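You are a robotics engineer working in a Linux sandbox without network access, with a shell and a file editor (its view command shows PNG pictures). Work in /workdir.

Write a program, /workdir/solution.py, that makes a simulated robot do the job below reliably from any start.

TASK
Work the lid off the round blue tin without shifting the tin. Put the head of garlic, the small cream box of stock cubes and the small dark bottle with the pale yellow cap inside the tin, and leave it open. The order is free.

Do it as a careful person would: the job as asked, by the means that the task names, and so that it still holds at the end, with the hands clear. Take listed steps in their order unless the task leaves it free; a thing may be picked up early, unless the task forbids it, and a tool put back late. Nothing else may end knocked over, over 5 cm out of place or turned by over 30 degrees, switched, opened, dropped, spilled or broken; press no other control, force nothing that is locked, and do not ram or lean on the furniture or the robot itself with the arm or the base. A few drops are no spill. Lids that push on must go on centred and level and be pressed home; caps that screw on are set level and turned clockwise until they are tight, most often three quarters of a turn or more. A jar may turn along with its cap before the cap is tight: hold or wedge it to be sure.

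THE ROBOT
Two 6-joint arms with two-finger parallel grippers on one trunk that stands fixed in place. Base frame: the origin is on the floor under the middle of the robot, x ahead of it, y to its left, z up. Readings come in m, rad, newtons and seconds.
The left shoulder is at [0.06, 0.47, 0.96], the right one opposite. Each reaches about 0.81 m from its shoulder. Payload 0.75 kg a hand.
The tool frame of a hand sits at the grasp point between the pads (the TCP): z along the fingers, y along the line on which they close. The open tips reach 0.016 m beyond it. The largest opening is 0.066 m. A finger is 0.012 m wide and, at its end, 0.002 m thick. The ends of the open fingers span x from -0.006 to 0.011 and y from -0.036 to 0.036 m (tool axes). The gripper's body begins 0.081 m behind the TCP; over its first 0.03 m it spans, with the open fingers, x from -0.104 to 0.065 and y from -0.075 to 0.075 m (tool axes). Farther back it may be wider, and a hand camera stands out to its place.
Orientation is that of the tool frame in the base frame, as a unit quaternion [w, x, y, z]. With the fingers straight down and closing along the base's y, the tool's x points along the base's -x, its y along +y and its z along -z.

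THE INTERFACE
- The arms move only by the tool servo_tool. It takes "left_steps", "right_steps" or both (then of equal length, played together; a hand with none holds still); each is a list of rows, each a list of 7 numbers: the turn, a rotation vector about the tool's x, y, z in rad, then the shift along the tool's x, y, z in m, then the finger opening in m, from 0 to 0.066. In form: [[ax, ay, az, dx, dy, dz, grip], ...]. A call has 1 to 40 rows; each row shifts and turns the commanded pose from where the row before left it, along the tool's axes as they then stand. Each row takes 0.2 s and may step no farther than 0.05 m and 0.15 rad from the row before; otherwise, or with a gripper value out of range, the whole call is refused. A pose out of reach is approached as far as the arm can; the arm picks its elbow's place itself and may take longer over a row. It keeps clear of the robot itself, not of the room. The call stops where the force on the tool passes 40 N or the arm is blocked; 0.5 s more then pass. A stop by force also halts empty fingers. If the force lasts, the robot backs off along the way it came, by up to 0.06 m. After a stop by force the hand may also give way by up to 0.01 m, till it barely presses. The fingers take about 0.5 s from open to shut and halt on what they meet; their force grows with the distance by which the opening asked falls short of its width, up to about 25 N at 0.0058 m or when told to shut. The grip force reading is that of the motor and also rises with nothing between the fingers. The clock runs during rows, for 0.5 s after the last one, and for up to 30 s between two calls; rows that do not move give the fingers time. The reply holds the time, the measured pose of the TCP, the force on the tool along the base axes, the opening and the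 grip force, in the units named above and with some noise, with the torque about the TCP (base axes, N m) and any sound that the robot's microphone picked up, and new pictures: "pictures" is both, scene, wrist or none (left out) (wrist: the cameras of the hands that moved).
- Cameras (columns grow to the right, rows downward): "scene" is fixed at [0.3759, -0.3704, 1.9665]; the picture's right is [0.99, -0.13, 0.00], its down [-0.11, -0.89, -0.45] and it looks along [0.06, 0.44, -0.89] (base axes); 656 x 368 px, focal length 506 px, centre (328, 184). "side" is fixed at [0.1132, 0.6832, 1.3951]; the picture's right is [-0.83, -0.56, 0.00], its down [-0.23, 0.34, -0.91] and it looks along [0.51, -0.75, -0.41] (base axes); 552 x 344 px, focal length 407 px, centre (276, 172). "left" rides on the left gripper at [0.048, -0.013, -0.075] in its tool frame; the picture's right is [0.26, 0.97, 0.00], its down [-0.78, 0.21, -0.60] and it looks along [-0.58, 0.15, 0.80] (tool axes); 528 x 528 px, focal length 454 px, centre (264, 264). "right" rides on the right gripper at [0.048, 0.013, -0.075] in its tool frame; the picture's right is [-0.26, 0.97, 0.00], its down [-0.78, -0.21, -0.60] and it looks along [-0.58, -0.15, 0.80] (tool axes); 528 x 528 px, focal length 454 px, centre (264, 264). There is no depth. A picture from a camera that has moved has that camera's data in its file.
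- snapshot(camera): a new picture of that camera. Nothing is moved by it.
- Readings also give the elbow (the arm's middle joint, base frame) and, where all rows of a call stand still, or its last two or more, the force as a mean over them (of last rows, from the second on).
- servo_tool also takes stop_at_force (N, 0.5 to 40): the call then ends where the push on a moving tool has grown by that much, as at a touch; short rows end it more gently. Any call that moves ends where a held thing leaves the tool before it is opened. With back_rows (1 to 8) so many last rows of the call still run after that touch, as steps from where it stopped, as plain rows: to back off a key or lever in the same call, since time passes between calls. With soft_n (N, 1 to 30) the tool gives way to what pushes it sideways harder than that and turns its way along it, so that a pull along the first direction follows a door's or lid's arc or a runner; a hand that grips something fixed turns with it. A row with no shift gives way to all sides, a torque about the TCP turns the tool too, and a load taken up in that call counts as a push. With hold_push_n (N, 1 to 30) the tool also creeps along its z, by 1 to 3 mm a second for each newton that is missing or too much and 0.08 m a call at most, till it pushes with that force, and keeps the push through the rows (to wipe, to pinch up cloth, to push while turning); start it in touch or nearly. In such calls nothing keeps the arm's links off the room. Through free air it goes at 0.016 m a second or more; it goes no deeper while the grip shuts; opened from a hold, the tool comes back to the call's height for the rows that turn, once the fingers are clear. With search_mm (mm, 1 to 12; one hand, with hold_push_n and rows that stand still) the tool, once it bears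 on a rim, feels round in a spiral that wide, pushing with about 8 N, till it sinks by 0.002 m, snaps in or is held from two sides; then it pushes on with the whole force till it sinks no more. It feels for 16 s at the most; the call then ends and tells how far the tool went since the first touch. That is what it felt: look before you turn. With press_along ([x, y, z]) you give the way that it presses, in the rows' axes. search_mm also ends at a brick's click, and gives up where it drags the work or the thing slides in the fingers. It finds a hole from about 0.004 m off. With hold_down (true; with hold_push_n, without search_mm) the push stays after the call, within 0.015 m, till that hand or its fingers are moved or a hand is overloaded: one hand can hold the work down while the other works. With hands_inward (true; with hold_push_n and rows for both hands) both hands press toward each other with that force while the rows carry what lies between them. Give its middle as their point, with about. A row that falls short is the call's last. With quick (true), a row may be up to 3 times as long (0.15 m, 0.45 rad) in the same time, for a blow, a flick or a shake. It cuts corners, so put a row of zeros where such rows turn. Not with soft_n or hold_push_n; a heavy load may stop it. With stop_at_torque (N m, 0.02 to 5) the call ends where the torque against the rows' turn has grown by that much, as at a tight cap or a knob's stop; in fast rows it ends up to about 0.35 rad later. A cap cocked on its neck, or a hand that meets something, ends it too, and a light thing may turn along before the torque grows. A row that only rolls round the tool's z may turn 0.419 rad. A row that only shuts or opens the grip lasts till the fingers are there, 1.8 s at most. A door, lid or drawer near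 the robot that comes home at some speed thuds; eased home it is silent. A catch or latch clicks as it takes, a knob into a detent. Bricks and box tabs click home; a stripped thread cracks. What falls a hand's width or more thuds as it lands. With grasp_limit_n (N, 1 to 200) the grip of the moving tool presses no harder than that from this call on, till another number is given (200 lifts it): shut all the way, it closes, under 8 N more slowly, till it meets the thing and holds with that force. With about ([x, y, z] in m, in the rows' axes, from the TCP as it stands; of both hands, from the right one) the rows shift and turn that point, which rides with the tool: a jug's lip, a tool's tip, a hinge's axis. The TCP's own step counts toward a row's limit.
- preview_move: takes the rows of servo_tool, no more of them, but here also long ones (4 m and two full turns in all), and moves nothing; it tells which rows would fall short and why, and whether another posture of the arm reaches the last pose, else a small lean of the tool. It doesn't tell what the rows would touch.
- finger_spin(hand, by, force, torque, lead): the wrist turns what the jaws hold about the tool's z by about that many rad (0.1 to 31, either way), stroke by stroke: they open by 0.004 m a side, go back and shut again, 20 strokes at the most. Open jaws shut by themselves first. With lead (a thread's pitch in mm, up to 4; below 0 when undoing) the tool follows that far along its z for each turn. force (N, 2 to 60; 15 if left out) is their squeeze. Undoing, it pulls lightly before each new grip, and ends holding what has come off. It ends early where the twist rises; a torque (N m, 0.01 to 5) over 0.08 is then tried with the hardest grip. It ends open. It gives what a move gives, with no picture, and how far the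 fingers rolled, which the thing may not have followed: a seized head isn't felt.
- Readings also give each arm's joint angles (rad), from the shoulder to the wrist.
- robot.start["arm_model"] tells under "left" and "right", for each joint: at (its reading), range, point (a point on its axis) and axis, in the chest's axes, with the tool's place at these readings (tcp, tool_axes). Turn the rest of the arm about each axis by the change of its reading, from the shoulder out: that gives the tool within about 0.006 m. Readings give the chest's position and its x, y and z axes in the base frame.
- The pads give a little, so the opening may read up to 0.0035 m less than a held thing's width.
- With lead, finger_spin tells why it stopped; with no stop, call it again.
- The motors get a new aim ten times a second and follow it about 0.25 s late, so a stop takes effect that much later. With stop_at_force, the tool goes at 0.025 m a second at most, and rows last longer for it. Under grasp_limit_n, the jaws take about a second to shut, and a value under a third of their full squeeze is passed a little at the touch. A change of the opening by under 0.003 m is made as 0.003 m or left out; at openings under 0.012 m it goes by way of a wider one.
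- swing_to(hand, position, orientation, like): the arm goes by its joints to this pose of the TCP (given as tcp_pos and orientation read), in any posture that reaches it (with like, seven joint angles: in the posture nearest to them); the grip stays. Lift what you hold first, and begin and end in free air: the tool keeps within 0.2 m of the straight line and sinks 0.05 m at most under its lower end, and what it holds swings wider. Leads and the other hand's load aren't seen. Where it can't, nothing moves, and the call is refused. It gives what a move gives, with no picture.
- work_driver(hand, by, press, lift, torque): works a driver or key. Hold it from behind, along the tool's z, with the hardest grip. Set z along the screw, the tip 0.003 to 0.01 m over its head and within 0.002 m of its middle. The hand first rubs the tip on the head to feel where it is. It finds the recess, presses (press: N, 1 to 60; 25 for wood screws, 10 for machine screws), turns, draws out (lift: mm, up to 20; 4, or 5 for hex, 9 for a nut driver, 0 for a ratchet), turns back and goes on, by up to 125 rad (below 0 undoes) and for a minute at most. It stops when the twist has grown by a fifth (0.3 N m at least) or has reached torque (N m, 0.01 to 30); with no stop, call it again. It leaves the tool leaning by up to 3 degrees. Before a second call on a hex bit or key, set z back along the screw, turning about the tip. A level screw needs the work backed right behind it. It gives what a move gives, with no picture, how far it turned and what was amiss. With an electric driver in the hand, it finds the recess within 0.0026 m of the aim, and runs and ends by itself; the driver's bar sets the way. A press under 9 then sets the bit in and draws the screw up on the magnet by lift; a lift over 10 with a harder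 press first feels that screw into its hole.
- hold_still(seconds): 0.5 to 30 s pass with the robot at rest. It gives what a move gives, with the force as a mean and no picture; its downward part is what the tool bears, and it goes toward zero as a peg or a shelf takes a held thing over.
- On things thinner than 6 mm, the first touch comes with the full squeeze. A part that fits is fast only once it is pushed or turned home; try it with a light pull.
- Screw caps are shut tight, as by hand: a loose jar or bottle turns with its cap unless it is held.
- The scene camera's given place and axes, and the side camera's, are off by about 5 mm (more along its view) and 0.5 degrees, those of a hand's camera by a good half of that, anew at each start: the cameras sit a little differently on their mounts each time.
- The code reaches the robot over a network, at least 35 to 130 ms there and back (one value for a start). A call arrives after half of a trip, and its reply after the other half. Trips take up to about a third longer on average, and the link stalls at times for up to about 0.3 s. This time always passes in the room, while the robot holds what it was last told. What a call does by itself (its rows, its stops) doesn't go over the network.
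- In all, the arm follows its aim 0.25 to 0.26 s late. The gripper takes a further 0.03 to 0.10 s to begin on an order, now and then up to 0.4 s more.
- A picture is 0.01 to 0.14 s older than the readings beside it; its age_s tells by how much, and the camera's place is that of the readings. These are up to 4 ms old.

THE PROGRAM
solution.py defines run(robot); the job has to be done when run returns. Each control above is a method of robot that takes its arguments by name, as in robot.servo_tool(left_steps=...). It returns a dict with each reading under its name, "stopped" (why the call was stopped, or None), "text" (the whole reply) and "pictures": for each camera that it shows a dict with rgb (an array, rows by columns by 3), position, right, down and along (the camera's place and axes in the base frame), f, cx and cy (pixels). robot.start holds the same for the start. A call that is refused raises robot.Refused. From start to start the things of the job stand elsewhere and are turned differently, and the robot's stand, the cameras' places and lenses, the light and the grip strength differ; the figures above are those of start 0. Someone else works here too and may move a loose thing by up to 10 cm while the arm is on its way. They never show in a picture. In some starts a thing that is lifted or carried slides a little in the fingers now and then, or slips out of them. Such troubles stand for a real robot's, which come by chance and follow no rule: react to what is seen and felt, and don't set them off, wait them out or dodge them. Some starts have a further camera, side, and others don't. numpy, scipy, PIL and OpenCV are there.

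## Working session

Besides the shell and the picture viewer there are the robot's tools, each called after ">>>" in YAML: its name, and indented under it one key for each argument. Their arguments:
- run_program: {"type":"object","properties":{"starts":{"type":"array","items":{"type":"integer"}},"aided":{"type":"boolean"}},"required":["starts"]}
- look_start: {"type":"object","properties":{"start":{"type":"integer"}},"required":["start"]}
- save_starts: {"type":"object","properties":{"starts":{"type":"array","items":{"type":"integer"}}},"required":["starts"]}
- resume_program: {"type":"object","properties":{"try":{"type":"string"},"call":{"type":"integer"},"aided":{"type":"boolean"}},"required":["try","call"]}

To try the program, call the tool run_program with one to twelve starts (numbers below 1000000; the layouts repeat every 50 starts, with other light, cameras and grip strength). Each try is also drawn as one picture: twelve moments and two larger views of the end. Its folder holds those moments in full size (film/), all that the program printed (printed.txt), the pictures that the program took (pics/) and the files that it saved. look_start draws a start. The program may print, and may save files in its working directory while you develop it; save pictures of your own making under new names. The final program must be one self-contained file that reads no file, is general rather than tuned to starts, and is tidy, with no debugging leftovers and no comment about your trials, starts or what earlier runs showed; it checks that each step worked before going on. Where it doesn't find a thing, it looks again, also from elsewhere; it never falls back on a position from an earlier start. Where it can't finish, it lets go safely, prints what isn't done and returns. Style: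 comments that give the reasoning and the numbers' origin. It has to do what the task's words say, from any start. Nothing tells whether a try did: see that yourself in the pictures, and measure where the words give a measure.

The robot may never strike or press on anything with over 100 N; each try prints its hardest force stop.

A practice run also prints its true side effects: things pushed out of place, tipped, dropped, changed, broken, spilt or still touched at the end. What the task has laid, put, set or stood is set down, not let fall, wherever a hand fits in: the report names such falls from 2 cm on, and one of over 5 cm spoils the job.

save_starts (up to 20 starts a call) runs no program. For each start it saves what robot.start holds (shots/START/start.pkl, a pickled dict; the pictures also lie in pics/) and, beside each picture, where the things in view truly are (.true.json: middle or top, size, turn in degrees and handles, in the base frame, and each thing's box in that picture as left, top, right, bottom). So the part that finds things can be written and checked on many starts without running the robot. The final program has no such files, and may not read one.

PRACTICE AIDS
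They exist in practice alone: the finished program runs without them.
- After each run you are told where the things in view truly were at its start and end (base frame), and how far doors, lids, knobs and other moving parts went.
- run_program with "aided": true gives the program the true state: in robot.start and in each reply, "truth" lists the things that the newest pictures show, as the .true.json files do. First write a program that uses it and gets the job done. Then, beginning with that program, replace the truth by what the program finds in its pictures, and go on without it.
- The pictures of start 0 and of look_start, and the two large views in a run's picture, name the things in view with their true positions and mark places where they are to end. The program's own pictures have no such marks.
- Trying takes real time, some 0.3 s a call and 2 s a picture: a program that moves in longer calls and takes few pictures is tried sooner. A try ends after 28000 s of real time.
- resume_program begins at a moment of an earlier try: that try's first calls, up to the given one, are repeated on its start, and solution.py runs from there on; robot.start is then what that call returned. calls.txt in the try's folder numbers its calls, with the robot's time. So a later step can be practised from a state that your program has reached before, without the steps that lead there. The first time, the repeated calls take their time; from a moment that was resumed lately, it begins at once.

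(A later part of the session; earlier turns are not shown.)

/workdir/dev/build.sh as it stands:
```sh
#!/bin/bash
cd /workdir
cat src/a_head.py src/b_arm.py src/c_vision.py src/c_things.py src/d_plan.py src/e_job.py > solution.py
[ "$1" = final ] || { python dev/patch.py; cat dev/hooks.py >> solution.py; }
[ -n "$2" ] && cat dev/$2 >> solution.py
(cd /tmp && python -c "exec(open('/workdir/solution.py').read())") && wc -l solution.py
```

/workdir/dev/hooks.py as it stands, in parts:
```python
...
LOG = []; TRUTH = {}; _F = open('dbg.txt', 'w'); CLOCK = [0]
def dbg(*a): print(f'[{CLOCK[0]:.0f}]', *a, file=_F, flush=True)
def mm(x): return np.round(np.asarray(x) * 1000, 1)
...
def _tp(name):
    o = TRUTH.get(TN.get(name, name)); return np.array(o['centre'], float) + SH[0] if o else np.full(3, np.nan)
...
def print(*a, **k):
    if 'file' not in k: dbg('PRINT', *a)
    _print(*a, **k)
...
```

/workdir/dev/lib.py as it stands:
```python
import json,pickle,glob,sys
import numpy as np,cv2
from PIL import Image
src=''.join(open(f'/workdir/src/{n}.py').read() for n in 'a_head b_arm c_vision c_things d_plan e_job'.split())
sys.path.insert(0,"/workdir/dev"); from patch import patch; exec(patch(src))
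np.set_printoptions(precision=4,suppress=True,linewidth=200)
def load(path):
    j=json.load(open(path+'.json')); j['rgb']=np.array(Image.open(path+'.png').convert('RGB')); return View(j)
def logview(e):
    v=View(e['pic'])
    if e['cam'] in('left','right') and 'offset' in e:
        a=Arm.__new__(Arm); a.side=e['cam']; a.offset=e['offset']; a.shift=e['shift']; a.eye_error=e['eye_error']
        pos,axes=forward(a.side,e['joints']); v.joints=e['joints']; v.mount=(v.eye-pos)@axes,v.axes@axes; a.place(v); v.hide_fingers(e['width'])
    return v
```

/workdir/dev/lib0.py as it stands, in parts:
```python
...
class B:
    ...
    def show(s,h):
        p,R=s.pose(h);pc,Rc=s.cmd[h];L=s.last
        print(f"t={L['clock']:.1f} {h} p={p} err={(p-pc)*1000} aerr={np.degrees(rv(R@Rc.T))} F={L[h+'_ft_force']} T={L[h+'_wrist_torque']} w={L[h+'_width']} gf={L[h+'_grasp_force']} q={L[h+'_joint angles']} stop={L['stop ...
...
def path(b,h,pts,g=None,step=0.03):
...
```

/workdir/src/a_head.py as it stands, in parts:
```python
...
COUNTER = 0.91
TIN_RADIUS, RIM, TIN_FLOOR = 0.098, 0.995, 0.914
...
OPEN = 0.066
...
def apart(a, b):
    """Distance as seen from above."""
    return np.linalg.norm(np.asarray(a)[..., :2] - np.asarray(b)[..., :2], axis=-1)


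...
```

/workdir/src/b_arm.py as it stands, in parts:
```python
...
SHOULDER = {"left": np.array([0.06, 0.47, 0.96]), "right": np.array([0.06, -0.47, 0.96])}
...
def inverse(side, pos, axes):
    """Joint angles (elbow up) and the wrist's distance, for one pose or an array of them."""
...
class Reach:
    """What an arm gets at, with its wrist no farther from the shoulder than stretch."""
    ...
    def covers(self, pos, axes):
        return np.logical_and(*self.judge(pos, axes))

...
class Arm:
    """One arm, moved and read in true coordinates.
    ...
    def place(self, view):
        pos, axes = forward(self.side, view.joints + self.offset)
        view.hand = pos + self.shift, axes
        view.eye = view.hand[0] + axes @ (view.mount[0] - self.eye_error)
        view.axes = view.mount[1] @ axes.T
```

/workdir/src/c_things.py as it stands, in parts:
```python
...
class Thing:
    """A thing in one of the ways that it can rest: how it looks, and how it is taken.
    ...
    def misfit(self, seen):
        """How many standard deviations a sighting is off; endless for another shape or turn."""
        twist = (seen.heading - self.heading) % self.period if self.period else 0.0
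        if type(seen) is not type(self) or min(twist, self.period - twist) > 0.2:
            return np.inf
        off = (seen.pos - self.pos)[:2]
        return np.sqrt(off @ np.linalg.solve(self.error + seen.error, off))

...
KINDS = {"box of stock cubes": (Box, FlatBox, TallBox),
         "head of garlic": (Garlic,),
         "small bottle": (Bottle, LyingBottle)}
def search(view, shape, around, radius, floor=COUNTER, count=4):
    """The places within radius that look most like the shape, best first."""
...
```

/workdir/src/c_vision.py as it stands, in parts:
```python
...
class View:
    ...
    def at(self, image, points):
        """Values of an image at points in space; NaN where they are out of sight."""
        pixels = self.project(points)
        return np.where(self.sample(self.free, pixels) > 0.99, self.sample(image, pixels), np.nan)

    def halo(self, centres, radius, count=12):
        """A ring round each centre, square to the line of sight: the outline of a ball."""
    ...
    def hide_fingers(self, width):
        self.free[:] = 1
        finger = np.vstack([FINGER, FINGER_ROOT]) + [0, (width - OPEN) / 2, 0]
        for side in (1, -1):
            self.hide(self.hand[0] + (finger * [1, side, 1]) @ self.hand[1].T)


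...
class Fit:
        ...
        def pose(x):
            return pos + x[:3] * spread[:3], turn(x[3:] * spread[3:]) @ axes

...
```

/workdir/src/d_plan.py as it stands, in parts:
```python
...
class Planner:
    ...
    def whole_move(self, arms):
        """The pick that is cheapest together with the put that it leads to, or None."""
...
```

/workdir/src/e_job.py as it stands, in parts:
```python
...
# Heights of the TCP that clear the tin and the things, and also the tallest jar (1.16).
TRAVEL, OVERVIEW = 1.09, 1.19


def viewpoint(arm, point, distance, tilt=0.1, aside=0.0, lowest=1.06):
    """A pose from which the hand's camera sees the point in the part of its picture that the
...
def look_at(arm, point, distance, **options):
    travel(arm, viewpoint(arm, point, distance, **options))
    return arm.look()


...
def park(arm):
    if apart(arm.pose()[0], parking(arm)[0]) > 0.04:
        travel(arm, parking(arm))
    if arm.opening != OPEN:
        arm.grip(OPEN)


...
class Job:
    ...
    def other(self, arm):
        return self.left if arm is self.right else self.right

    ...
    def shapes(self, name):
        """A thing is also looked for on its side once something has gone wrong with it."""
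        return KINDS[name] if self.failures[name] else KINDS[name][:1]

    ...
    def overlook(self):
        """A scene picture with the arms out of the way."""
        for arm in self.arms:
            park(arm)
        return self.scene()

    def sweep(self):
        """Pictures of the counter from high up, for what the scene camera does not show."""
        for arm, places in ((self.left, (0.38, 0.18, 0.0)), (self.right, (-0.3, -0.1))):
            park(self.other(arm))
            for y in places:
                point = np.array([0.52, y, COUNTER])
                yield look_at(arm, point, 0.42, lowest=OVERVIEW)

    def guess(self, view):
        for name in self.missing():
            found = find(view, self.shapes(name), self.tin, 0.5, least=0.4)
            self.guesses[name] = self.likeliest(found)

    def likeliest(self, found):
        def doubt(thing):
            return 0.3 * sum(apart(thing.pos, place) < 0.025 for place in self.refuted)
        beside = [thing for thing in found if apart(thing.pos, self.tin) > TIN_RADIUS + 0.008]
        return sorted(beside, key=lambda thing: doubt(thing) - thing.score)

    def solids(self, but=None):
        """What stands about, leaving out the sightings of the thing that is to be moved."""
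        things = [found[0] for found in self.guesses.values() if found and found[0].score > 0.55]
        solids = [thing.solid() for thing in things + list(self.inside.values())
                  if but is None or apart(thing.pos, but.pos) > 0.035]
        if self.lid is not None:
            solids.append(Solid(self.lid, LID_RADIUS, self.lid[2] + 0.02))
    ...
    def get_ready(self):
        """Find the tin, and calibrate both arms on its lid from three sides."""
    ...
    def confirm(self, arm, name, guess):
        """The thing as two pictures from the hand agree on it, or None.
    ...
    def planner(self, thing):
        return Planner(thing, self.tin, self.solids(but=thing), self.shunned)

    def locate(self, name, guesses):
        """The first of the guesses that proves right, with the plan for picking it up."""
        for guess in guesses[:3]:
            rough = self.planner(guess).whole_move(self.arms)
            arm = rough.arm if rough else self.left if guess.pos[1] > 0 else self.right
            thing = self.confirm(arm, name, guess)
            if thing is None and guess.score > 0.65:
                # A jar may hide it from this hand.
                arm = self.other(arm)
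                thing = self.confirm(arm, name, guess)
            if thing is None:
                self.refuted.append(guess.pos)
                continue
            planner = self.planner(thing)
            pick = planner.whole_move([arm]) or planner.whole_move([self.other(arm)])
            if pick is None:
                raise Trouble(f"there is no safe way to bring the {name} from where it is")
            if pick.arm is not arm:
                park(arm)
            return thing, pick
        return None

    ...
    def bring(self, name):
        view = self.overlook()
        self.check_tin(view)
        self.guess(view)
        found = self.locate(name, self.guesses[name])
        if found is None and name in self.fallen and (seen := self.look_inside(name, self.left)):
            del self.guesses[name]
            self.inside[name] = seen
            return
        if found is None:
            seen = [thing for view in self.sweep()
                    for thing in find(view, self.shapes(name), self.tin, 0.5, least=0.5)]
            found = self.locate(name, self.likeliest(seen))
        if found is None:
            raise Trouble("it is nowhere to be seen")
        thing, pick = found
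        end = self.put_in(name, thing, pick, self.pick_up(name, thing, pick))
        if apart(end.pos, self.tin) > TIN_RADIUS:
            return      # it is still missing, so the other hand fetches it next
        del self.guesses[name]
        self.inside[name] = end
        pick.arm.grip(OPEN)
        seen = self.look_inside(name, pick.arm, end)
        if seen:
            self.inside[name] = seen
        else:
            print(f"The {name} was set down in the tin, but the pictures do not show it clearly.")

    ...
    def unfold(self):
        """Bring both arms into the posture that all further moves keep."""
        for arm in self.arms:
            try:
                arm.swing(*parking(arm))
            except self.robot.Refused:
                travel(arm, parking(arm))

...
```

```bash
cd /workdir && python - <<'E'
import re,glob,ast,collections,numpy as np
P=collections.defaultdict(list)
for f in sorted(glob.glob('runs/0[23]*/dbg.txt')):
    seen=collections.defaultdict(dict)
    for l in open(f):
        m=re.search(r'see (\d+) (\w+) 0.12 (\[.*\])',l)
        if m and 'nan' not in m[3]:
            r=[s for s,e in ast.literal_eval(m[3]) if np.hypot(*e)<14]
            if r: seen[int(m[1])][m[2]]=max(r)
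    for i in seen:
        if i+1 in seen and i-1 not in seen:
            k=max(seen[i],key=seen[i].get)
            if k in seen[i+1]: P[k].append((round(seen[i][k]+seen[i+1][k],2),seen[i][k],seen[i+1][k],f.split('/')[1],i))
for k in P:
    print(k,len(P[k])); [print('   ',p) for p in sorted(P[k])[:8]]
E
python - <<'E'
import sys; sys.path.insert(0,'/workdir/dev')
from lib import *
for n in '106_scene 115_scene 162_scene 133_left 135_left 137_left 197_left 199_left 202_left 117_left 119_left 121_left 124_left 126_left 149_left 151_left'.split():
    v=load('/workdir/runs/040_start48/pics/'+n)
    print(n,[(round(t.score,2),t.pos[:2].round(3).tolist()) for t in search(v,Garlic,np.array([0.44,-0.02,0.99]),0.5)])
E
```

```text
Box 96
    (1.99, 0.99, 1.0, '021_start107', 12)
    (2.0, 1.0, 1.0, '020_start100', 12)
    (2.0, 1.0, 1.0, '020_start100', 16)
    (2.0, 1.0, 1.0, '020_start102', 12)
    (2.0, 1.0, 1.0, '020_start103', 12)
    (2.0, 1.0, 1.0, '020_start108', 12)
    (2.0, 1.0, 1.0, '020_start110', 12)
    (2.0, 1.0, 1.0, '020_start111', 17)
Garlic 106
    (1.17, 0.51, 0.66, '023_start200', 22)
    (1.21, 0.59, 0.62, '034_start271', 22)
    (1.32, 0.56, 0.76, '034_start71', 27)
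    (1.33, 0.63, 0.7, '039_start629', 28)
    (1.39, 0.65, 0.74, '024_start251', 22)
    (1.4, 0.64, 0.76, '035_start586', 23)
    (1.4, 0.65, 0.75, '035_start536', 23)
    (1.41, 0.66, 0.75, '020_start100', 22)
Bottle 79
    (1.15, 0.48, 0.67, '023_start215', 24)
    (1.27, 0.53, 0.74, '020_start65', 28)
    (1.5, 0.68, 0.82, '024_start262', 28)
    (1.5, 0.77, 0.73, '035_start524', 28)
    (1.5, 0.77, 0.73, '035_start580', 29)
    (1.58, 0.58, 1.0, '021_start107', 28)
    (1.6, 0.67, 0.93, '020_start112', 38)
    (1.63, 0.7, 0.93, '035_start539', 28)
LyingBottle 31
    (1.14, 0.53, 0.61, '023_start201', 32)
    (1.16, 0.58, 0.58, '023_start200', 72)
    (1.17, 0.55, 0.62, '023_start201', 41)
    (1.26, 0.5, 0.76, '023_start200', 40)
    (1.32, 0.58, 0.74, '023_start200', 62)
    (1.33, 0.48, 0.85, '024_start258', 38)
    (1.35, 0.57, 0.78, '023_start200', 90)
    (1.38, 0.59, 0.79, '023_start200', 112)
FlatBox 1
    (1.94, 0.97, 0.97, '023_start202', 20)
106_scene [(np.float32(1.0), [0.354, -0.225]), (np.float32(0.62), [0.811, 0.241]), (np.float32(0.6), [0.797, 0.159]), (np.float32(0.56), [0.653, -0.27])]
115_scene [(np.float32(0.63), [0.812, 0.238]), (np.float32(0.59), [0.797, 0.159]), (np.float32(0.58), [0.654, -0.27]), (np.float32(0.46), [0.767, 0.218])]
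162_scene [(np.float32(0.63), [0.813, 0.236]), (np.float32(0.59), [0.796, 0.158]), (np.float32(0.56), [0.654, -0.27]), (np.float32(0.46), [0.731, 0.069])]
133_left [(np.float32(0.45), [0.802, 0.183]), (np.float32(0.38), [0.651, 0.421]), (np.float32(0.35), [0.757, 0.199]), (np.float32(0.32), [0.615, 0.421])]
135_left [(np.float32(0.55), [0.76, 0.217]), (np.float32(0.53), [0.81, 0.201]), (np.float32(0.5), [0.648, 0.031]), (np.float32(0.42), [0.741, -0.125])]
137_left [(np.float32(0.52), [0.662, 0.031]), (np.float32(0.43), [0.652, -0.086]), (np.float32(0.34), [0.779, -0.368]), (np.float32(0.33), [0.599, -0.16])]
197_left [(np.float32(0.59), [0.788, 0.195]), (np.float32(0.52), [0.706, -0.138]), (np.float32(0.46), [0.635, 0.054]), (np.float32(0.44), [0.715, -0.167])]
199_left [(np.float32(0.43), [0.629, 0.038]), (np.float32(0.43), [0.776, -0.175]), (np.float32(0.39), [0.81, -0.193]), (np.float32(0.34), [0.684, 0.076])]
202_left [(np.float32(0.56), [0.679, 0.01]), (np.float32(0.51), [0.7, 0.003]), (np.float32(0.42), [0.639, 0.03]), (np.float32(0.28), [0.588, 0.056])]
117_left [(np.float32(0.82), [0.792, 0.166]), (np.float32(0.77), [0.759, 0.182]), (np.float32(0.62), [0.81, 0.218]), (np.float32(0.58), [0.758, 0.073])]
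119_left [(np.float32(0.81), [0.763, 0.183]), (np.float32(0.74), [0.797, 0.169]), (np.float32(0.59), [0.816, 0.222]), (np.float32(0.46), [0.684, 0.144])]
121_left [(np.float32(0.48), [0.75, 0.211]), (np.float32(0.41), [0.794, 0.194]), (np.float32(0.38), [0.72, 0.052]), (np.float32(0.32), [0.702, 0.127])]
124_left [(np.float32(0.74), [0.765, 0.184]), (np.float32(0.7), [0.82, 0.225]), (np.float32(0.65), [0.795, 0.17]), (np.float32(0.53), [0.777, 0.1])]
126_left [(np.float32(0.41), [0.795, 0.214]), (np.float32(0.41), [0.751, 0.208]), (np.float32(0.39), [0.723, 0.05]), (np.float32(0.3), [0.7, 0.127])]
149_left [(np.float32(0.75), [0.779, 0.183]), (np.float32(0.56), [0.699, -0.175]), (np.float32(0.45), [0.61, -0.073]), (np.float32(0.42), [0.693, 0.134])]
151_left [(np.float32(0.77), [0.763, 0.182]), (np.float32(0.66), [0.793, 0.168]), (np.float32(0.63), [0.816, 0.221]), (np.float32(0.44), [0.682, 0.145])]
```

```bash
cd /workdir && head -c 600 dev/layouts.json; echo; cat > dev/t43.py <<'E'
import sys; sys.path.insert(0,'/workdir/dev')
from lib import *
log=pickle.load(open('/workdir/runs/039_start618/log.pkl','rb'))
M={}
for e in log:
    if e['cam'] in SHOULDER and 'offset' in e and e['cam'] not in M and np.any(e['offset']): M[e['cam']]=logview(e)
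del log
def arm(side):
    a=Arm.__new__(Arm); a.side=side; a.offset=np.zeros(6); a.shift=np.zeros(3); a.eye_error=np.zeros(3); return a
X,Y=np.meshgrid(np.arange(0.26,0.85,0.02),np.arange(0.66,-0.67,-0.02),indexing='ij')
P=np.c_[X.ravel(),Y.ravel(),np.full(X.size,0.933)]
def cover(plan,dist=0.42):
    n=np.zeros(len(P),int)
    for side,x,y in plan:
        a=arm(side); pose=viewpoint(a,np.array([x,y,COUNTER]),dist,lowest=OVERVIEW)
        v=M[side]; v.joints=inverse(side,*pose)[0]; a.place(v); v.hide_fingers(OPEN)
        ok=~np.isnan(v.at(v.light,v.halo(P,0.03))).any(axis=1)
        d=P-v.eye; inc=np.degrees(np.arccos(-d[:,2]/np.linalg.norm(d,axis=1)))
        n+=ok&(inc<52)
        print(side,x,y,pose[0].round(3),round(np.degrees(np.arccos(-pose[1][2,2]))),Reach(a).covers(*pose))
    near=np.minimum(*(apart(P,s) for s in SHOULDER.values()))<0.8
    for x,row,nr in list(zip(X[:,0],n.reshape(X.shape),near.reshape(X.shape)))[::-1]:
        print(f'{x:.2f}',''.join((str(k) if k else '.') if m else ' ' for k,m in zip(row,nr)))
    print('     '+''.join(f'{y:<5.1f}' for y in np.arange(0.66,-0.67,-0.1)))
if __name__=='__main__':
    cover([('left',.52,y) for y in (.38,.18,0)]+[('right',.52,y) for y in (-.3,-.1)])
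    cover([(s,x,y*k) for s,k in (('left',1),('right',-1)) for x in (0.36,0.6) for y in (0.42,0.24,0.06)])
E
python dev/t43.py
```

```text
{"0": {"tin": [0.49, 0.03], "box": [0.407, 0.257, -114.0], "gar": [0.371, -0.126, 113.0], "bot": [0.748, 0.17, 18.0]}, "1": {"tin": [0.44, 0.08], "box": [0.425, 0.311, 15.0], "gar": [0.357, -0.103, 124.0], "bot": [0.662, 0.217, -179.0]}, "2": {"tin": [0.44, -0.12], "box": [0.349, 0.181, -135.0], "gar": [0.32, -0.269, 56.0], "bot": [0.672, 0.048, -104.0]}, "3": {"tin": [0.49, -0.07], "box": [0.587, 0.183, 137.0], "gar": [0.371, -0.268, -132.0], "bot": [0.659, 0.102, 124.0]}, "4": {"tin": [0.44, 0.08], "box": [0.436, 0.269, 126.0], "gar": [0.379, -0.168, 16.0], "bot": [0.613, 0.181, -39.0]}, "5"
left 0.52 0.38 [0.363 0.379 1.202] 6 True
left 0.52 0.18 [0.373 0.236 1.202] 6 True
left 0.52 0 [0.341 0.134 1.19 ] 16 True
right 0.52 -0.3 [ 0.365 -0.324  1.202] 6 True
right 0.52 -0.1 [ 0.367 -0.183  1.192] 9 True
0.84  ..................                             .................. 
0.82 ......................                       ......................
0.80 .........................                 .........................
0.78 ...........................             ...........................
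0.76 .............................         .............................
0.74 .....................11111.....     ............1111...............
0.72 ........111111111111111111111.... ......1..11111111111.............
0.70 .......111111111111112221111111.....111111111111111111.............
0.68 ........1111111111111222111111111.11111221111111111111.............
0.66 ........1111111111111221111111122211112222111111111111.............
0.64 ........1111111111111211111111133321111222111111111111.............
0.62 .........11111111111121121111133333311112211111111111..............
0.60 .........11111111111111121111233333321112211111111111..............
0.58 ..........1111111111111122112333332222211221111111111..............
0.56 ..........1111121111111122213333322222221121112111111..............
0.54 ..........1111122212111122222233222222221112222111111..............
0.52 .........111111222211111222222222222222221112222111111...1.........
0.50 .....1...1111112222111112222221112222222221122221111111111.........
0.48 .....1111111111122211111222221111122222211111222111111111..........
0.46 ......111111111122211111112211111112221111111211111111111..........
0.44 ......1111111111111212211112111111112111111..111111111111..........
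0.42 .......111111111111111111111.111111111111...1111111111.............
0.40 .......1.................1111..1111.111..11........................
0.38 ............................11...1221..............................
0.36 ..................................111..............................
0.34 ....................................1..............................
0.32 ...................................................................
0.30 ...................................................................
0.28 ...................................................................
0.26 ...................................................................
     0.7  0.6  0.5  0.4  0.3  0.2  0.1  -0.0 -0.1 -0.2 -0.3 -0.4 -0.5 -0.6 
left 0.36 0.42 [0.203 0.415 1.202] 6 True
left 0.36 0.24 [0.219 0.309 1.202] 6 True
left 0.36 0.06 [0.244 0.166 1.202] 6 True
left 0.6 0.42 [0.444 0.403 1.202] 6 True
left 0.6 0.24 [0.43  0.279 1.192] 9 True
left 0.6 0.06 [0.391 0.175 1.19 ] 18 True
right 0.36 -0.42 [ 0.203 -0.415  1.202] 6 True
right 0.36 -0.24 [ 0.219 -0.309  1.202] 6 True
right 0.36 -0.06 [ 0.244 -0.166  1.202] 6 True
right 0.6 -0.42 [ 0.444 -0.403  1.202] 6 True
right 0.6 -0.24 [ 0.43  -0.279  1.192] 9 True
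right 0.6 -0.06 [ 0.391 -0.175  1.19 ] 18 True
0.84  ..................                             .................. 
0.82 .............1........                       ......1111............
0.80 .......1111111111111.....                 ....11111111111111.......
0.78 .....111111111112222211....             ....1122222111111111111....
0.76 ....1111111111111222111111...         ..11111112222111111111111....
0.74 .....111111111111222111111111..     ..111111111222111111111111.....
0.72 .....1111111111112221111111211... ...1121111111122111111111111.....
0.70 ......1111111111122111111112222.....2222111111112211111111111......
0.68 ......111111111112211111112222111.111222211111111211111111111......
0.66 .......11111111112111111112222112221112221111111121111111111.......
0.64 .......11111111112111211122221122222111222111211121111111111.......
0.62 ........1111111111111221222211222222211222222211112111111111.......
0.60 ........1111221121111222222112232223221122222211112112211111.......
0.58 .......11111222221122332221111233433211112233322112223311111.......
0.56 ...11.1222222333322223333311111344432111123333232233332222221..1...
0.54 ....12222222233333233433322211333443311222333333233333222222221....
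0.52 ....12222222233333344233322222333433332222333244433333222222221....
0.50 .....122222222222223322223223443323344322222222332122222222222.....
0.48 .....122221111111122111122243444323444342221111221111111122221.....
0.46 .......111111111112211121122234443444332211111112111111111111......
0.44 .......11111111111211122112233345644333321122111211111111111.......
0.42 .......11111111111211122223333333233333332222111121111111111.......
0.40 ........111122111211112233333333222233333332211112111221111........
0.38 ........111122222211122233333322222223333332221111222221111........
0.36 ........1111222221111122333332222222222333322111112222211111.......
0.34 .......11111222221111112222222222222222222221111112222211111.......
0.32 ...1111111112222211111112211112222222111122111111122222111111111...
0.30 ....11111111112221111111111111111221111111111111112221111111111....
0.28 ....11111111111112222111...111111.111111...11122221111111111111....
0.26 .....1111111111111.11111....1111...1111....11111.1111111111111.....
     0.7  0.6  0.5  0.4  0.3  0.2  0.1  -0.0 -0.1 -0.2 -0.3 -0.4 -0.5 -0.6 
```

```bash
cd /workdir && cp -r src dev/old/src_040 && cat dev/inject.py && cat > /tmp/edit_sweep.py <<'E'
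def sub(path, old, new):
    s=open(path).read(); assert s.count(old)==1,(s.count(old),old); open(path,'w').write(s.replace(old,new))
J='/workdir/src/e_job.py'
sub(J,'''        """Pictures of the counter from high up, for what the scene camera does not show."""
        for arm, places in ((self.left, (0.38, 0.18, 0.0)), (self.right, (-0.3, -0.1))):
            park(self.other(arm))
            for y in places:
                point = np.array([0.52, y, COUNTER])
                yield look_at(arm, point, 0.42, lowest=OVERVIEW)
''','''        """Pictures from high up, for what the scene camera does not show. Each has about 25 cm
        each way clear of the fingers, so together they cover all the counter within reach."""
        across = [0.42, 0.24, 0.06]
        for arm in self.arms:
            park(self.other(arm))
            for x, y in zip([0.36] * 3 + [0.6] * 3, across + across[::-1]):
                point = np.array([x, y * np.sign(SHOULDER[arm.side][1]), COUNTER])
                yield look_at(arm, point, 0.42, lowest=OVERVIEW)
''')
sub(J,'''    def likeliest(self, found):
        def doubt(thing):
            return 0.3 * sum(apart(thing.pos, place) < 0.025 for place in self.refuted)
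        beside = [thing for thing in found if apart(thing.pos, self.tin) > TIN_RADIUS + 0.008]
        return sorted(beside, key=lambda thing: doubt(thing) - thing.score)
''','''    def likeliest(self, found):
        """The sightings outside the tin, one for each place, in the order of their promise."""
        def doubt(thing):
            return 0.3 * sum(apart(thing.pos, place) < 0.025 for place in self.refuted)

        kept = []
        for thing in sorted(found, key=lambda thing: doubt(thing) - thing.score):
            if (apart(thing.pos, self.tin) > TIN_RADIUS + 0.008
                    and all(apart(thing.pos, other.pos) > 0.025 for other in kept)):
                kept.append(thing)
        return kept
''')
sub(J,'''        found = self.locate(name, self.guesses[name])
        if found is None and name''','''        found = self.locate(name, [guess for guess in self.guesses[name] if guess.score > CLEAR])
        if found is None and name''')
sub(J,'''        if found is None:
            seen = [thing for view in self.sweep()
                    for thing in find(view, self.shapes(name), self.tin, 0.5, least=0.5)]
            found = self.locate(name, self.likeliest(seen))
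''','''        if found is None:
            # A faint likeness is mostly a jar, so it is followed up only after a look all round.
            seen = [thing for view in self.sweep()
                    for thing in find(view, self.shapes(name), self.tin, 0.6, least=0.5)]
            found = self.locate(name, self.likeliest(seen + self.guesses[name]))
''')
sub(J,"            if thing is None and guess.score > 0.65:","            if thing is None and guess.score > CLEAR:")
sub(J,'''TRAVEL, OVERVIEW = 1.09, 1.19
''','''TRAVEL, OVERVIEW = 1.09, 1.19
# A thing in plain view scores 0.7 to 1; the jars' caps and labels mostly score less than this.
CLEAR = 0.65
''')
E
python /tmp/edit_sweep.py
cat > dev/phantom.py <<'E'

# dev: look for each thing while blind to the true one, and log what would have been accepted
_find0 = find
BLIND = []
def find(view, shapes, around, radius, least, floor=COUNTER):
    r = _find0(view, shapes, around, radius, least, floor)
    return [t for t in r if not BLIND or apart(t.pos, _tp(BLIND[0])) > 0.06]
_merge = Thing.merge
def merge(self, seen):
    dbg('PAIR', type(self).__name__, round(float(self.score), 2), round(float(seen.score), 2), 'sum', round(float(self.score + seen.score), 2), 'misfit', round(float(self.misfit(seen)), 2), mm(self.pos - JOB[0].tin)[:2], 'pic', len(LOG) - 1)
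    _merge(self, seen)
Thing.merge = merge
JOB = []
def do(self):
    JOB.append(self)
    self.unfold(); self.get_ready()
    scene = self.overlook(); views = list(self.sweep())
    for name in KINDS:
        self.failures[name] = 1
        true = [round(float(t.score), 2) for v in [scene] + views for t in _find0(v, self.shapes(name)[:1], self.tin, 0.6, 0.3) if apart(t.pos, _tp(name)) < 0.02]
        BLIND[:] = [name]
        seen = self.likeliest([t for v in [scene] + views for t in find(v, self.shapes(name), self.tin, 0.6, least=0.45)])
        dbg('GUESSES', name, 'true', true, [(type(t).__name__, round(float(t.score), 2), mm(t.pos - self.tin)[:2].round().tolist()) for t in seen[:6]])
        for g in seen[:6]:
            rough = self.planner(g).whole_move(self.arms)
            arm = rough.arm if rough else self.left if g.pos[1] > 0 else self.right
            t = self.confirm(arm, name, g)
            if t is not None:
                dbg('ACCEPT', name, type(t).__name__, mm(t.pos - self.tin)[:2], 'plan', self.planner(t).whole_move(self.arms) is not None)
        BLIND[:] = []
    self.overlook()
Job.do = do
E
dev/build.sh hooks phantom.py
```

```text
# ---- dev: pretend that each way down is blocked once
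_SEEN = set()
@_wrap(None, 'set_down')
def _w(f, arm, way, *a):
    import inspect
    callers = [x.function for x in inspect.stack(0)]
    key = None
    if 'put_back' not in callers and 'take_knob' not in callers:
        key = 'lid' if 'open_tin' in callers else CUR[0]
    if key and key not in _SEEN:
        _SEEN.add(key); arm.follow([p for p in way if p[0][2] > way[-1][0][2] + 0.035], 0.015); dbg('INJECT', key); return 0.04
    return f(arm, way, *a)
1815 solution.py
```

>>> run_program:
  starts: [48,102,104,108,213,530]
  aided: true

```text
start 48: the program ran to its end; ended at 234 s after 108 calls; force stops 0; side effects: none; picture: runs/041_start48/film.png
truly, at the start (base frame, m): biscuit tin middle [0.44, -0.02, 0.952], turned -90.0 degrees; bottle of vanilla essence middle [0.684, 0.086, 0.965], turned 73.0 degrees; head of garlic middle [0.358, -0.224, 0.933], turned 25.0 degrees; box of stock cubes middle [0.488, 0.206, 0.935], turned -154.0 degrees; lid middle [0.44, -0.02, 0.998], turned -90.0 degrees
truly, at the end (base frame, m): biscuit tin middle [0.44, -0.02, 0.952], turned -90.0 degrees; bottle of vanilla essence middle [0.684, 0.086, 0.965], turned 73.0 degrees; head of garlic middle [0.358, -0.224, 0.933], turned 25.0 degrees; box of stock cubes middle [0.488, 0.206, 0.935], turned -154.0 degrees; rice cooker lid middle [0.64, -0.39, 1.135], turned -90.0 degrees; rice cooker pot middle [0.64, -0.39, 1.033], turned -90.0 degrees; rice cooker middle [0.634, -0.391, 1.005], turned -82.0 degrees
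truly, parts that move: rice cooker lever slides from 0 (shut) to 16 (open) mm: -0 at the start, -0 to -0 on the way, -0 at the end; left sliding window slides from 0 (shut) to 800 (open) mm: 0 at the start, 0 to 0 on the way, 0 at the end

start 102: the program ran to its end; ended at 262 s after 129 calls; force stops 0; side effects: none; picture: runs/041_start102/film.png
truly, at the start (base frame, m): biscuit tin middle [0.44, -0.12, 0.952], turned -90.0 degrees; bottle of vanilla essence middle [0.672, 0.048, 0.965], turned -104.0 degrees; head of garlic middle [0.32, -0.269, 0.933], turned 56.0 degrees; box of stock cubes middle [0.349, 0.181, 0.935], turned -135.0 degrees; lid middle [0.44, -0.12, 0.998], turned -90.0 degrees; rice cooker lever middle [0.483, -0.512, 0.974], slid to -0.0 (shut 0.0, open 0.016); jar of honey middle [0.68, -0.16, 0.962], turned -75.0 degrees
truly, at the end (base frame, m): biscuit tin middle [0.44, -0.12, 0.952], turned -90.0 degrees; bottle of vanilla essence middle [0.672, 0.048, 0.965], turned -104.0 degrees; head of garlic middle [0.32, -0.269, 0.933], turned 56.0 degrees; box of stock cubes middle [0.349, 0.181, 0.935], turned -135.0 degrees; rice cooker lever middle [0.483, -0.512, 0.974], slid to -0.0 (shut 0.0, open 0.016); rice cooker lid middle [0.64, -0.49, 1.135], turned -90.0 degrees; rice cooker pot middle [0.64, -0.49, 1.033], turned -90.0 degrees; rice cooker middle [0.634, -0.491, 1.005], turned -82.0 degrees
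truly, parts that move: rice cooker lever slides from 0 (shut) to 16 (open) mm: -0 at the start, -0 to -0 on the way, -0 at the end; third counter drawer slides from 0 (shut) to 370 (open) mm: 0 at the start, 0 to 0 on the way, 0 at the end; second counter drawer slides from 0 (shut) to 370 (open) mm: 0 at the start, 0 to 0 on the way, 0 at the end; first counter drawer slides from 0 (shut) to 370 (open) mm: 0 at the start, 0 to 0 on the way, 0 at the end; left sliding window slides from 0 (shut) to 800 (open) mm: 0 at the start, 0 to 0 on the way, 0 at the end

start 104: the program ran to its end; ended at 275 s after 149 calls; force stops 0; side effects: none; picture: runs/041_start104/film.png
truly, at the start (base frame, m): biscuit tin middle [0.44, 0.08, 0.952], turned -90.0 degrees; bottle of vanilla essence middle [0.613, 0.181, 0.965], turned -39.0 degrees; head of garlic middle [0.379, -0.168, 0.933], turned 16.0 degrees; box of stock cubes middle [0.436, 0.269, 0.935], turned 126.0 degrees; lid middle [0.44, 0.08, 0.998], turned -90.0 degrees; rice cooker lever middle [0.483, -0.312, 0.974], slid to -0.0 (shut 0.0, open 0.016); rice cooker lid middle [0.64, -0.29, 1.135], turned -90.0 degrees; rice cooker pot middle [0.64, -0.29, 1.033], turned -90.0 degrees; rice cooker middle [0.634, -0.291, 1.005], turned -82.0 degrees
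truly, at the end (base frame, m): biscuit tin middle [0.44, 0.08, 0.952], turned -90.0 degrees; bottle of vanilla essence middle [0.613, 0.181, 0.965], turned -39.0 degrees; head of garlic middle [0.379, -0.168, 0.933], turned 16.0 degrees; box of stock cubes middle [0.436, 0.269, 0.935], turned 126.0 degrees; rice cooker lever middle [0.483, -0.312, 0.974], slid to -0.0 (shut 0.0, open 0.016); rice cooker lid middle [0.64, -0.29, 1.135], turned -90.0 degrees
truly, parts that move: rice cooker lever slides from 0 (shut) to 16 (open) mm: -0 at the start, -0 to -0 on the way, -0 at the end; third counter drawer slides from 0 (shut) to 370 (open) mm: 0 at the start, 0 to 0 on the way, 0 at the end

start 108: the program ran to its end; ended at 246 s after 122 calls; force stops 0; side effects: none; picture: runs/041_start108/film.png
truly, at the start (base frame, m): biscuit tin middle [0.54, -0.02, 0.952], turned -90.0 degrees; bottle of vanilla essence middle [0.724, 0.185, 0.965], turned -46.0 degrees; head of garlic middle [0.517, -0.21, 0.933], turned -176.0 degrees; box of stock cubes middle [0.583, 0.179, 0.935], turned 124.0 degrees; rice cooker lever middle [0.583, -0.412, 0.974], slid to -0.0 (shut 0.0, open 0.016); rice cooker lid middle [0.74, -0.39, 1.135], turned -90.0 degrees
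truly, at the end (base frame, m): biscuit tin middle [0.54, -0.02, 0.952], turned -90.0 degrees; bottle of vanilla essence middle [0.724, 0.185, 0.965], turned -46.0 degrees; head of garlic middle [0.517, -0.21, 0.933], turned -176.0 degrees; box of stock cubes middle [0.583, 0.179, 0.935], turned 124.0 degrees; rice cooker lever middle [0.583, -0.412, 0.974], slid to -0.0 (shut 0.0, open 0.016)
truly, parts that move: rice cooker lever slides from 0 (shut) to 16 (open) mm: -0 at the start, -0 to -0 on the way, -0 at the end; third counter drawer slides from 0 (shut) to 370 (open) mm: 0 at the start, 0 to 0 on the way, 0 at the end; second counter drawer slides from 0 (shut) to 370 (open) mm: 0 at the start, 0 to 0 on the way, 0 at the end

start 213: the program ran to its end; ended at 249 s after 138 calls; force stops 0; side effects: none; picture: runs/041_start213/film.png
truly, at the start (base frame, m): biscuit tin middle [0.44, 0.08, 0.952], turned -90.0 degrees; bottle of vanilla essence middle [0.592, 0.202, 0.965], turned -84.0 degrees; head of garlic middle [0.427, -0.089, 0.933], turned 33.0 degrees; box of stock cubes middle [0.484, 0.234, 0.935], turned -73.0 degrees; lid middle [0.44, 0.08, 0.998], turned -90.0 degrees; rice cooker lever middle [0.483, -0.312, 0.974], slid to -0.0 (shut 0.0, open 0.016); rice cooker lid middle [0.64, -0.29, 1.135], turned -90.0 degrees; rice cooker pot middle [0.64, -0.29, 1.033], turned -90.0 degrees; rice cooker middle [0.634, -0.291, 1.005], turned -82.0 degrees; cumin jar middle [0.68, 0.12, 0.955], turned -75.0 degrees
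truly, at the end (base frame, m): biscuit tin middle [0.44, 0.08, 0.952], turned -90.0 degrees; bottle of vanilla essence middle [0.592, 0.202, 0.965], turned -84.0 degrees; head of garlic middle [0.427, -0.089, 0.933], turned 33.0 degrees; box of stock cubes middle [0.484, 0.234, 0.935], turned -73.0 degrees; rice cooker lever middle [0.483, -0.312, 0.974], slid to -0.0 (shut 0.0, open 0.016); rice cooker lid middle [0.64, -0.29, 1.135], turned -90.0 degrees
truly, parts that move: rice cooker lever slides from 0 (shut) to 16 (open) mm: -0 at the start, -0 to -0 on the way, -0 at the end; third counter drawer slides from 0 (shut) to 370 (open) mm: 0 at the start, 0 to 0 on the way, 0 at the end; second counter drawer slides from 0 (shut) to 370 (open) mm: 0 at the start, 0 to 0 on the way, 0 at the end

start 530: the program crashed; ended at 148 s after 79 calls; force stops 0; side effects: none; picture: runs/041_start530/film.png
truly, at the start (base frame, m): biscuit tin middle [0.49, 0.03, 0.952], turned -90.0 degrees; bottle of vanilla essence middle [0.629, 0.147, 0.965], turned 67.0 degrees; head of garlic middle [0.362, -0.271, 0.933], turned -68.0 degrees; box of stock cubes middle [0.572, 0.23, 0.935], turned 137.0 degrees; lid middle [0.49, 0.03, 0.998], turned -90.0 degrees; rice cooker lever middle [0.533, -0.362, 0.974], slid to -0.0 (shut 0.0, open 0.016)
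truly, at the end (base frame, m): biscuit tin middle [0.49, 0.03, 0.952], turned -90.0 degrees; bottle of vanilla essence middle [0.629, 0.147, 0.965], turned 67.0 degrees; head of garlic middle [0.362, -0.271, 0.933], turned -68.0 degrees; box of stock cubes middle [0.572, 0.23, 0.935], turned 137.0 degrees; rice cooker lever middle [0.533, -0.362, 0.974], slid to -0.0 (shut 0.0, open 0.016)
truly, parts that move: rice cooker lever slides from 0 (shut) to 16 (open) mm: -0 at the start, -0 to -0 on the way, -0 at the end; third counter drawer slides from 0 (shut) to 370 (open) mm: 0 at the start, 0 to 0 on the way, 0 at the end
Traceback (most recent call last):
  File "solution.py", line 1782, in run
    try: _run(Spy(robot))
         ~~~~^^^^^^^^^^^^
  File "solution.py", line 1678, in run
    Job(robot).do()
    ~~~~~~~~~~~~~^^
  File "solution.py", line 1810, in do
    t = self.confirm(arm, name, g)
  File "solution.py", line 1484, in confirm
    firsts = sightings(look_at(arm, place, 0.36, aside=0.45 * away, lowest=OVERVIEW))
                       ~~~~~~~^^^^^^^^^^^^^^^^^^^^^^^^^^^^^^^^^^^^^^^^^^^^^^^^^^^^^^
  File "solution.py", line 1165, in look_at
    travel(arm, viewpoint(arm, point, distance, **options))
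    ~~~~~~^^^^^^^^^^^^^^^^^^^^^^^^^^^^^^^^^^^^^^^^^^^^^^^^^
  File "solution.py", line 1161, in travel
    arm.follow(way + [pose], 0.04)
    ~~~~~~~~~~^^^^^^^^^^^^^^^^^^^^
  File "solution.py", line 1714, in follow
    ok = _follow(self, poses, *a, **k); p, R = self.pose()
  File "solution.py", line 259, in follow
    if self.send(self.rows(path[1:] or path)):
       ~~~~~~~~~^^^^^^^^^^^^^^^^^^^^^^^^^^^^^
  File "solution.py", line 1730, in _g
    def _g(*a, **k): return w(f, *a, **k)
                            ~^^^^^^^^^^^^
  File "solution.py", line 1773, in _w
    q0 = s.joints.copy(); r = f(s, rows, **k)
                              ~^^^^^^^^^^^^^^
  File "solution.py", line 244, in send
    raise Trouble(f"the {self.side} arm stopped: {reason}")
<run_path>.Trouble: the left arm stopped: out of reach
```

```bash
cd /workdir && for d in runs/041_*; do echo == $d; grep "GUESSES\|PAIR\|ACCEPT\|STOP" $d/dbg.txt | cut -c1-330; done; tail -12 runs/041_start530/dbg.txt | cut -c1-200; python - <<'E'
import pickle
l=pickle.load(open('/workdir/runs/041_start530/moves.pkl','rb'))
import numpy as np; np.set_printoptions(precision=3,suppress=True)
for m in l[-3:]: print(m)
E
tail -3 runs/041_start530/calls.txt
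```

```text
== runs/041_start102
[53] GUESSES box of stock cubes true [1.0, 1.0, 1.0, 1.0] [('Box', 0.81, [196.0, 74.0]), ('Box', 0.73, [347.0, 250.0]), ('Box', 0.73, [198.0, -59.0]), ('Box', 0.72, [304.0, 414.0]), ('TallBox', 0.72, [296.0, 225.0]), ('Box', 0.67, [-149.0, -154.0])]
[134] PAIR Box 0.53 0.57 sum 1.1 misfit 1.69 [314.4 219. ] pic 33
[134] ACCEPT box of stock cubes Box [304.4 223.8] plan False
[151] GUESSES head of garlic true [1.0, 1.0] [('Garlic', 0.76, [244.0, 38.0]), ('Garlic', 0.71, [330.0, -180.0]), ('Garlic', 0.63, [400.0, -178.0]), ('Garlic', 0.58, [371.0, -174.0]), ('Garlic', 0.56, [-14.0, 427.0]), ('Garlic', 0.56, [367.0, -133.0])]
[184] PAIR Garlic 0.49 0.54 sum 1.02 misfit 1.27 [-23.  439.9] pic 46
[184] ACCEPT head of garlic Garlic [-23.6 435.9] plan True
[190] GUESSES small bottle true [0.98, 0.78, 0.91, 0.87, 1.0, 0.88, 0.98, 0.48] [('Bottle', 0.7, [244.0, -104.0]), ('Bottle', 0.5, [215.0, -107.0]), ('LyingBottle', 0.47, [277.0, 35.0]), ('LyingBottle', 0.47, [309.0, 196.0]), ('LyingBottle', 0.46, [178.0, -13.0])]
== runs/041_start104
[50] GUESSES box of stock cubes true [1.0, 1.0, 1.0] [('Box', 0.86, [345.0, 84.0]), ('FlatBox', 0.77, [333.0, 229.0]), ('Box', 0.74, [299.0, 220.0]), ('Box', 0.74, [278.0, 195.0]), ('TallBox', 0.72, [242.0, 162.0]), ('TallBox', 0.71, [169.0, 67.0])]
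[101] PAIR Box 0.64 0.62 sum 1.26 misfit 1.0 [328.8 219.5] pic 27
[101] ACCEPT box of stock cubes Box [331.4 221.6] plan True
[114] PAIR FlatBox 0.72 0.57 sum 1.29 misfit 0.48 [332.1 217.7] pic 31
[114] ACCEPT box of stock cubes FlatBox [328.8 219.1] plan True
[126] PAIR Box 0.68 0.58 sum 1.27 misfit 1.58 [329.3 218.9] pic 35
[126] ACCEPT box of stock cubes Box [333.3 222.4] plan False
[139] PAIR Box 0.7 0.57 sum 1.27 misfit 1.73 [328.8 220.5] pic 39
[139] ACCEPT box of stock cubes Box [333.4 223.8] plan False
[143] GUESSES head of garlic true [1.0, 0.82, 0.91, 1.0] [('Garlic', 0.68, [236.0, 45.0]), ('Garlic', 0.67, [375.0, 226.0]), ('Garlic', 0.67, [411.0, 243.0]), ('Garlic', 0.62, [322.0, 227.0]), ('Garlic', 0.6, [360.0, 176.0]), ('Garlic', 0.56, [2.0, 196.0])]
[194] GUESSES small bottle true [0.94, 0.72, 0.99, 0.85, 0.83, 0.84] [('Bottle', 0.69, [237.0, -124.0]), ('LyingBottle', 0.54, [274.0, -38.0]), ('LyingBottle', 0.53, [340.0, 50.0]), ('Bottle', 0.52, [230.0, 132.0]), ('LyingBottle', 0.51, [370.0, 130.0]), ('Bottle', 0.48, [213.0, -144.0])]
== runs/041_start108
[49] GUESSES box of stock cubes true [0.89, 1.0, 1.0, 1.0, 1.0, 1.0] [('Box', 0.71, [201.0, -67.0]), ('TallBox', 0.71, [238.0, 168.0]), ('Box', 0.7, [187.0, 63.0]), ('Box', 0.66, [181.0, -281.0]), ('TallBox', 0.65, [150.0, -88.0]), ('TallBox', 0.63, [212.0, 248.0])]
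[84] PAIR TallBox 0.47 0.49 sum 0.96 misfit 1.7 [181.  -87.7] pic 23
[84] ACCEPT box of stock cubes TallBox [189.1 -83.8] plan False
[130] GUESSES head of garlic true [1.0, 0.67, 0.59, 0.54, 0.95, 0.97] [('Garlic', 0.63, [-249.0, 427.0]), ('Garlic', 0.53, [-239.0, -297.0]), ('Garlic', 0.53, [47.0, 184.0]), ('Garlic', 0.52, [65.0, -397.0]), ('Garlic', 0.52, [-232.0, -7.0]), ('Garlic', 0.5, [-27.0, 431.0])]
[200] GUESSES small bottle true [0.96, 0.81, 0.9, 1.0, 1.0, 1.0, 1.0] [('Bottle', 0.66, [230.0, -124.0]), ('Bottle', 0.46, [217.0, 132.0])]
== runs/041_start213
[48] GUESSES box of stock cubes true [1.0, 1.0, 1.0] [('Box', 0.87, [345.0, 81.0]), ('FlatBox', 0.75, [338.0, 232.0]), ('Box', 0.73, [311.0, 229.0]), ('TallBox', 0.73, [232.0, 176.0]), ('Box', 0.69, [370.0, 210.0]), ('Box', 0.68, [261.0, 198.0])]
[99] PAIR Box 0.6 0.56 sum 1.17 misfit 1.3 [327.9 216.9] pic 27
[99] ACCEPT box of stock cubes Box [330.2 220.5] plan True
[106] PAIR FlatBox 0.51 0.51 sum 1.02 misfit 1.31 [334.5 219.5] pic 29
[106] ACCEPT box of stock cubes FlatBox [334.4 225.2] plan True
[143] GUESSES head of garlic true [1.0, 0.87, 0.76, 0.84] [('Garlic', 0.72, [386.0, 162.0]), ('Garlic', 0.66, [239.0, 38.0]), ('Garlic', 0.63, [412.0, 243.0]), ('Garlic', 0.63, [338.0, 239.0]), ('Garlic', 0.62, [363.0, 205.0]), ('Garlic', 0.59, [80.0, 165.0])]
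[165] PAIR Garlic 0.58 0.5 sum 1.08 misfit 1.51 [222.8  39.4] pic 47
[165] ACCEPT head of garlic Garlic [227.9  28.4] plan True
[190] GUESSES small bottle true [1.0, 0.4, 0.99, 1.0, 0.83, 0.83] [('Bottle', 0.98, [268.0, -101.0]), ('Bottle', 0.69, [234.0, -126.0]), ('LyingBottle', 0.54, [352.0, 143.0]), ('Bottle', 0.53, [230.0, 128.0]), ('LyingBottle', 0.52, [280.0, -37.0]), ('LyingBottle', 0.51, [351.0, 68.0])]
== runs/041_start48
[53] GUESSES box of stock cubes true [1.0, 1.0, 0.67, 1.0, 1.0] [('Box', 0.8, [205.0, 21.0]), ('Box', 0.68, [321.0, 218.0]), ('FlatBox', 0.66, [347.0, 210.0]), ('FlatBox', 0.65, [345.0, 237.0]), ('FlatBox', 0.65, [233.0, 42.0]), ('TallBox', 0.65, [169.0, -4.0])]
[94] PAIR Box 0.63 0.53 sum 1.16 misfit 0.98 [316.1 215.3] pic 24
[94] ACCEPT box of stock cubes Box [310.6 217.2] plan True
[121] GUESSES head of garlic true [1.0, 0.63, 0.94, 0.93] [('Garlic', 0.67, [335.0, 235.0]), ('Garlic', 0.66, [346.0, -205.0]), ('Garlic', 0.63, [248.0, 46.0]), ('Garlic', 0.61, [69.0, 237.0]), ('Garlic', 0.6, [358.0, 177.0]), ('Garlic', 0.59, [236.0, -246.0])]
[156] PAIR Garlic 0.51 0.47 sum 0.98 misfit 1.11 [223.8  34.3] pic 37
[156] ACCEPT head of garlic Garlic [229.6  27. ] plan False
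[176] GUESSES small bottle true [1.0, 0.96, 0.58, 0.86, 1.0, 0.88, 0.75, 0.85] [('Bottle', 0.76, [243.0, -124.0]), ('LyingBottle', 0.59, [342.0, 144.0]), ('LyingBottle', 0.51, [291.0, -36.0]), ('LyingBottle', 0.49, [316.0, 149.0])]
== runs/041_start530
[51] GUESSES box of stock cubes true [1.0, 1.0, 1.0, 1.0, 1.0, 1.0] [('FlatBox', 0.81, [308.0, 226.0]), ('Box', 0.77, [265.0, 215.0]), ('Box', 0.76, [197.0, 59.0]), ('TallBox', 0.71, [228.0, 169.0]), ('Box', 0.67, [193.0, -66.0]), ('Box', 0.65, [289.0, 203.0])]
[89] PAIR Box 0.6 0.53 sum 1.13 misfit 1.24 [304.4 227.6] pic 23
[89] ACCEPT box of stock cubes Box [312.7 223.9] plan False
[118] PAIR Box 0.53 0.52 sum 1.04 misfit 1.48 [219.1 -68. ] pic 31
[118] ACCEPT box of stock cubes Box [222.3 -71.9] plan False
[128] PAIR Box 0.59 0.55 sum 1.13 misfit 1.3 [304.4 225. ] pic 33
[128] ACCEPT box of stock cubes Box [303.5 219.7] plan False
[128] GUESSES head of garlic true [1.0, 0.64, 0.91] [('Garlic', 0.72, [330.0, 245.0]), ('Garlic', 0.57, [243.0, 54.0]), ('Garlic', 0.56, [-222.0, -13.0]), ('Garlic', 0.56, [-233.0, 412.0]), ('Garlic', 0.55, [-190.0, -171.0]), ('Garlic', 0.54, [188.0, -270.0])]
[128]   see 33 Garlic 0.6 [(0.91, [-0.8, 3.4]), (0.72, [458.5, 545.7]), (0.57, [371.4, 355.5])]
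[128]   see 33 Garlic 0.6 [(0.58, [458.2, 535.7]), (0.48, [370.5, 352.5]), (0.46, [215.2, 536.6])]
[128]   see 33 Garlic 0.6 [(0.66, [454.8, 535.1]), (0.54, [366.1, 348.1]), (0.44, [362.6, 321.1])]
[128]   see 33 Garlic 0.6 [(0.51, [184.2, -106.6]), (0.43, [154.6, -137.8]), (0.39, [230.9, -41.6])]
[128]   see 33 Garlic 0.6 [(0.51, [178.6, -90.3]), (0.42, [158.5, -143.8]), (0.31, [400.1, -167.7])]
[128] GUESSES head of garlic true [1.0, 0.64, 0.91] [('Garlic', 0.72, [330.0, 245.0]), ('Garlic', 0.57, [243.0, 54.0]), ('Garlic', 0.56, [-222.0, -13.0]), ('Garlic', 0.56, [-233.0, 412.0]), ('Garlic',
[138]   go l [ 550.5  449.  1190. ] tilt 30 err [-0.3  1.4  1.3] [ 0.5 -0.2  0.1] trim [0. 0. 0.] w 0.0659
[138]   see 34 Garlic 0.12 [(0.5, [457.5, 513.0])]
[140]   go l [ 536.4  310.3 1190. ] tilt 28 err [-0.5  4.2  2.9] [ 0.7 -0.4  0.6] trim [0. 0. 0.] w 0.0659
[140]   see 35 Garlic 0.12 [(0.37, [357.3, 335.8]), (0.32, [307.9, 361.2]), (0.23, [300.6, 441.3])]
[144]   go l [ 158.4   71.1 1190. ] tilt 6 err [-4.8 -5.8 -9.4] [ 1.3 -1.  -0.1] trim [0. 0. 0.] w 0.0659
[144]   see 36 Garlic 0.12 [(0.55, [-121.6, 254.2]), (0.53, [-122.0, 230.6]), (0.45, [-121.6, 403.4])]
{'side': 'left', 'ok': True, 'q0': array([-0.353,  0.564,  0.82 ,  0.098,  1.196, -0.047]), 'q': array([ 0.112,  0.227,  0.922, -0.316,  1.587,  0.745]), 'aim': array([ 0.115,  0.203,  0.918, -0.329,  1.587,  0.747]), 'way': array([ 1., -1., -1., -1.,  1.,  1.]), 'held': False, 'n': 9, 'clock': 138.3, 'grip': False}
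{'side': 'left', 'ok': True, 'q0': array([ 0.112,  0.227,  0.922, -0.316,  1.587,  0.745]), 'q': array([-0.192,  0.291,  0.808, -0.278,  1.644,  0.696]), 'aim': array([-0.197,  0.306,  0.806, -0.289,  1.64 ,  0.695]), 'way': array([-1.,  1., -1.,  1.,  1., -1.]), 'held': False, 'n': 5, 'clock': 140.0, 'grip': False}
{'side': 'left', 'ok': True, 'q0': array([-0.192,  0.291,  0.808, -0.278,  1.644,  0.696]), 'q': array([-1.433,  0.227,  0.869,  0.148,  1.958, -0.67 ]), 'aim': array([-1.41 ,  0.221,  0.851,  0.121,  1.966, -0.66 ]), 'way': array([-1.  ,  1.  , -1.  , -0.46,  1.  , -1.  ]), 'held': False, 'n': 13, 'clock': 144.0, 'grip': False}
77 144.0 s servo_tool
78 144.1 s snapshot
79 147.8 s servo_tool
```

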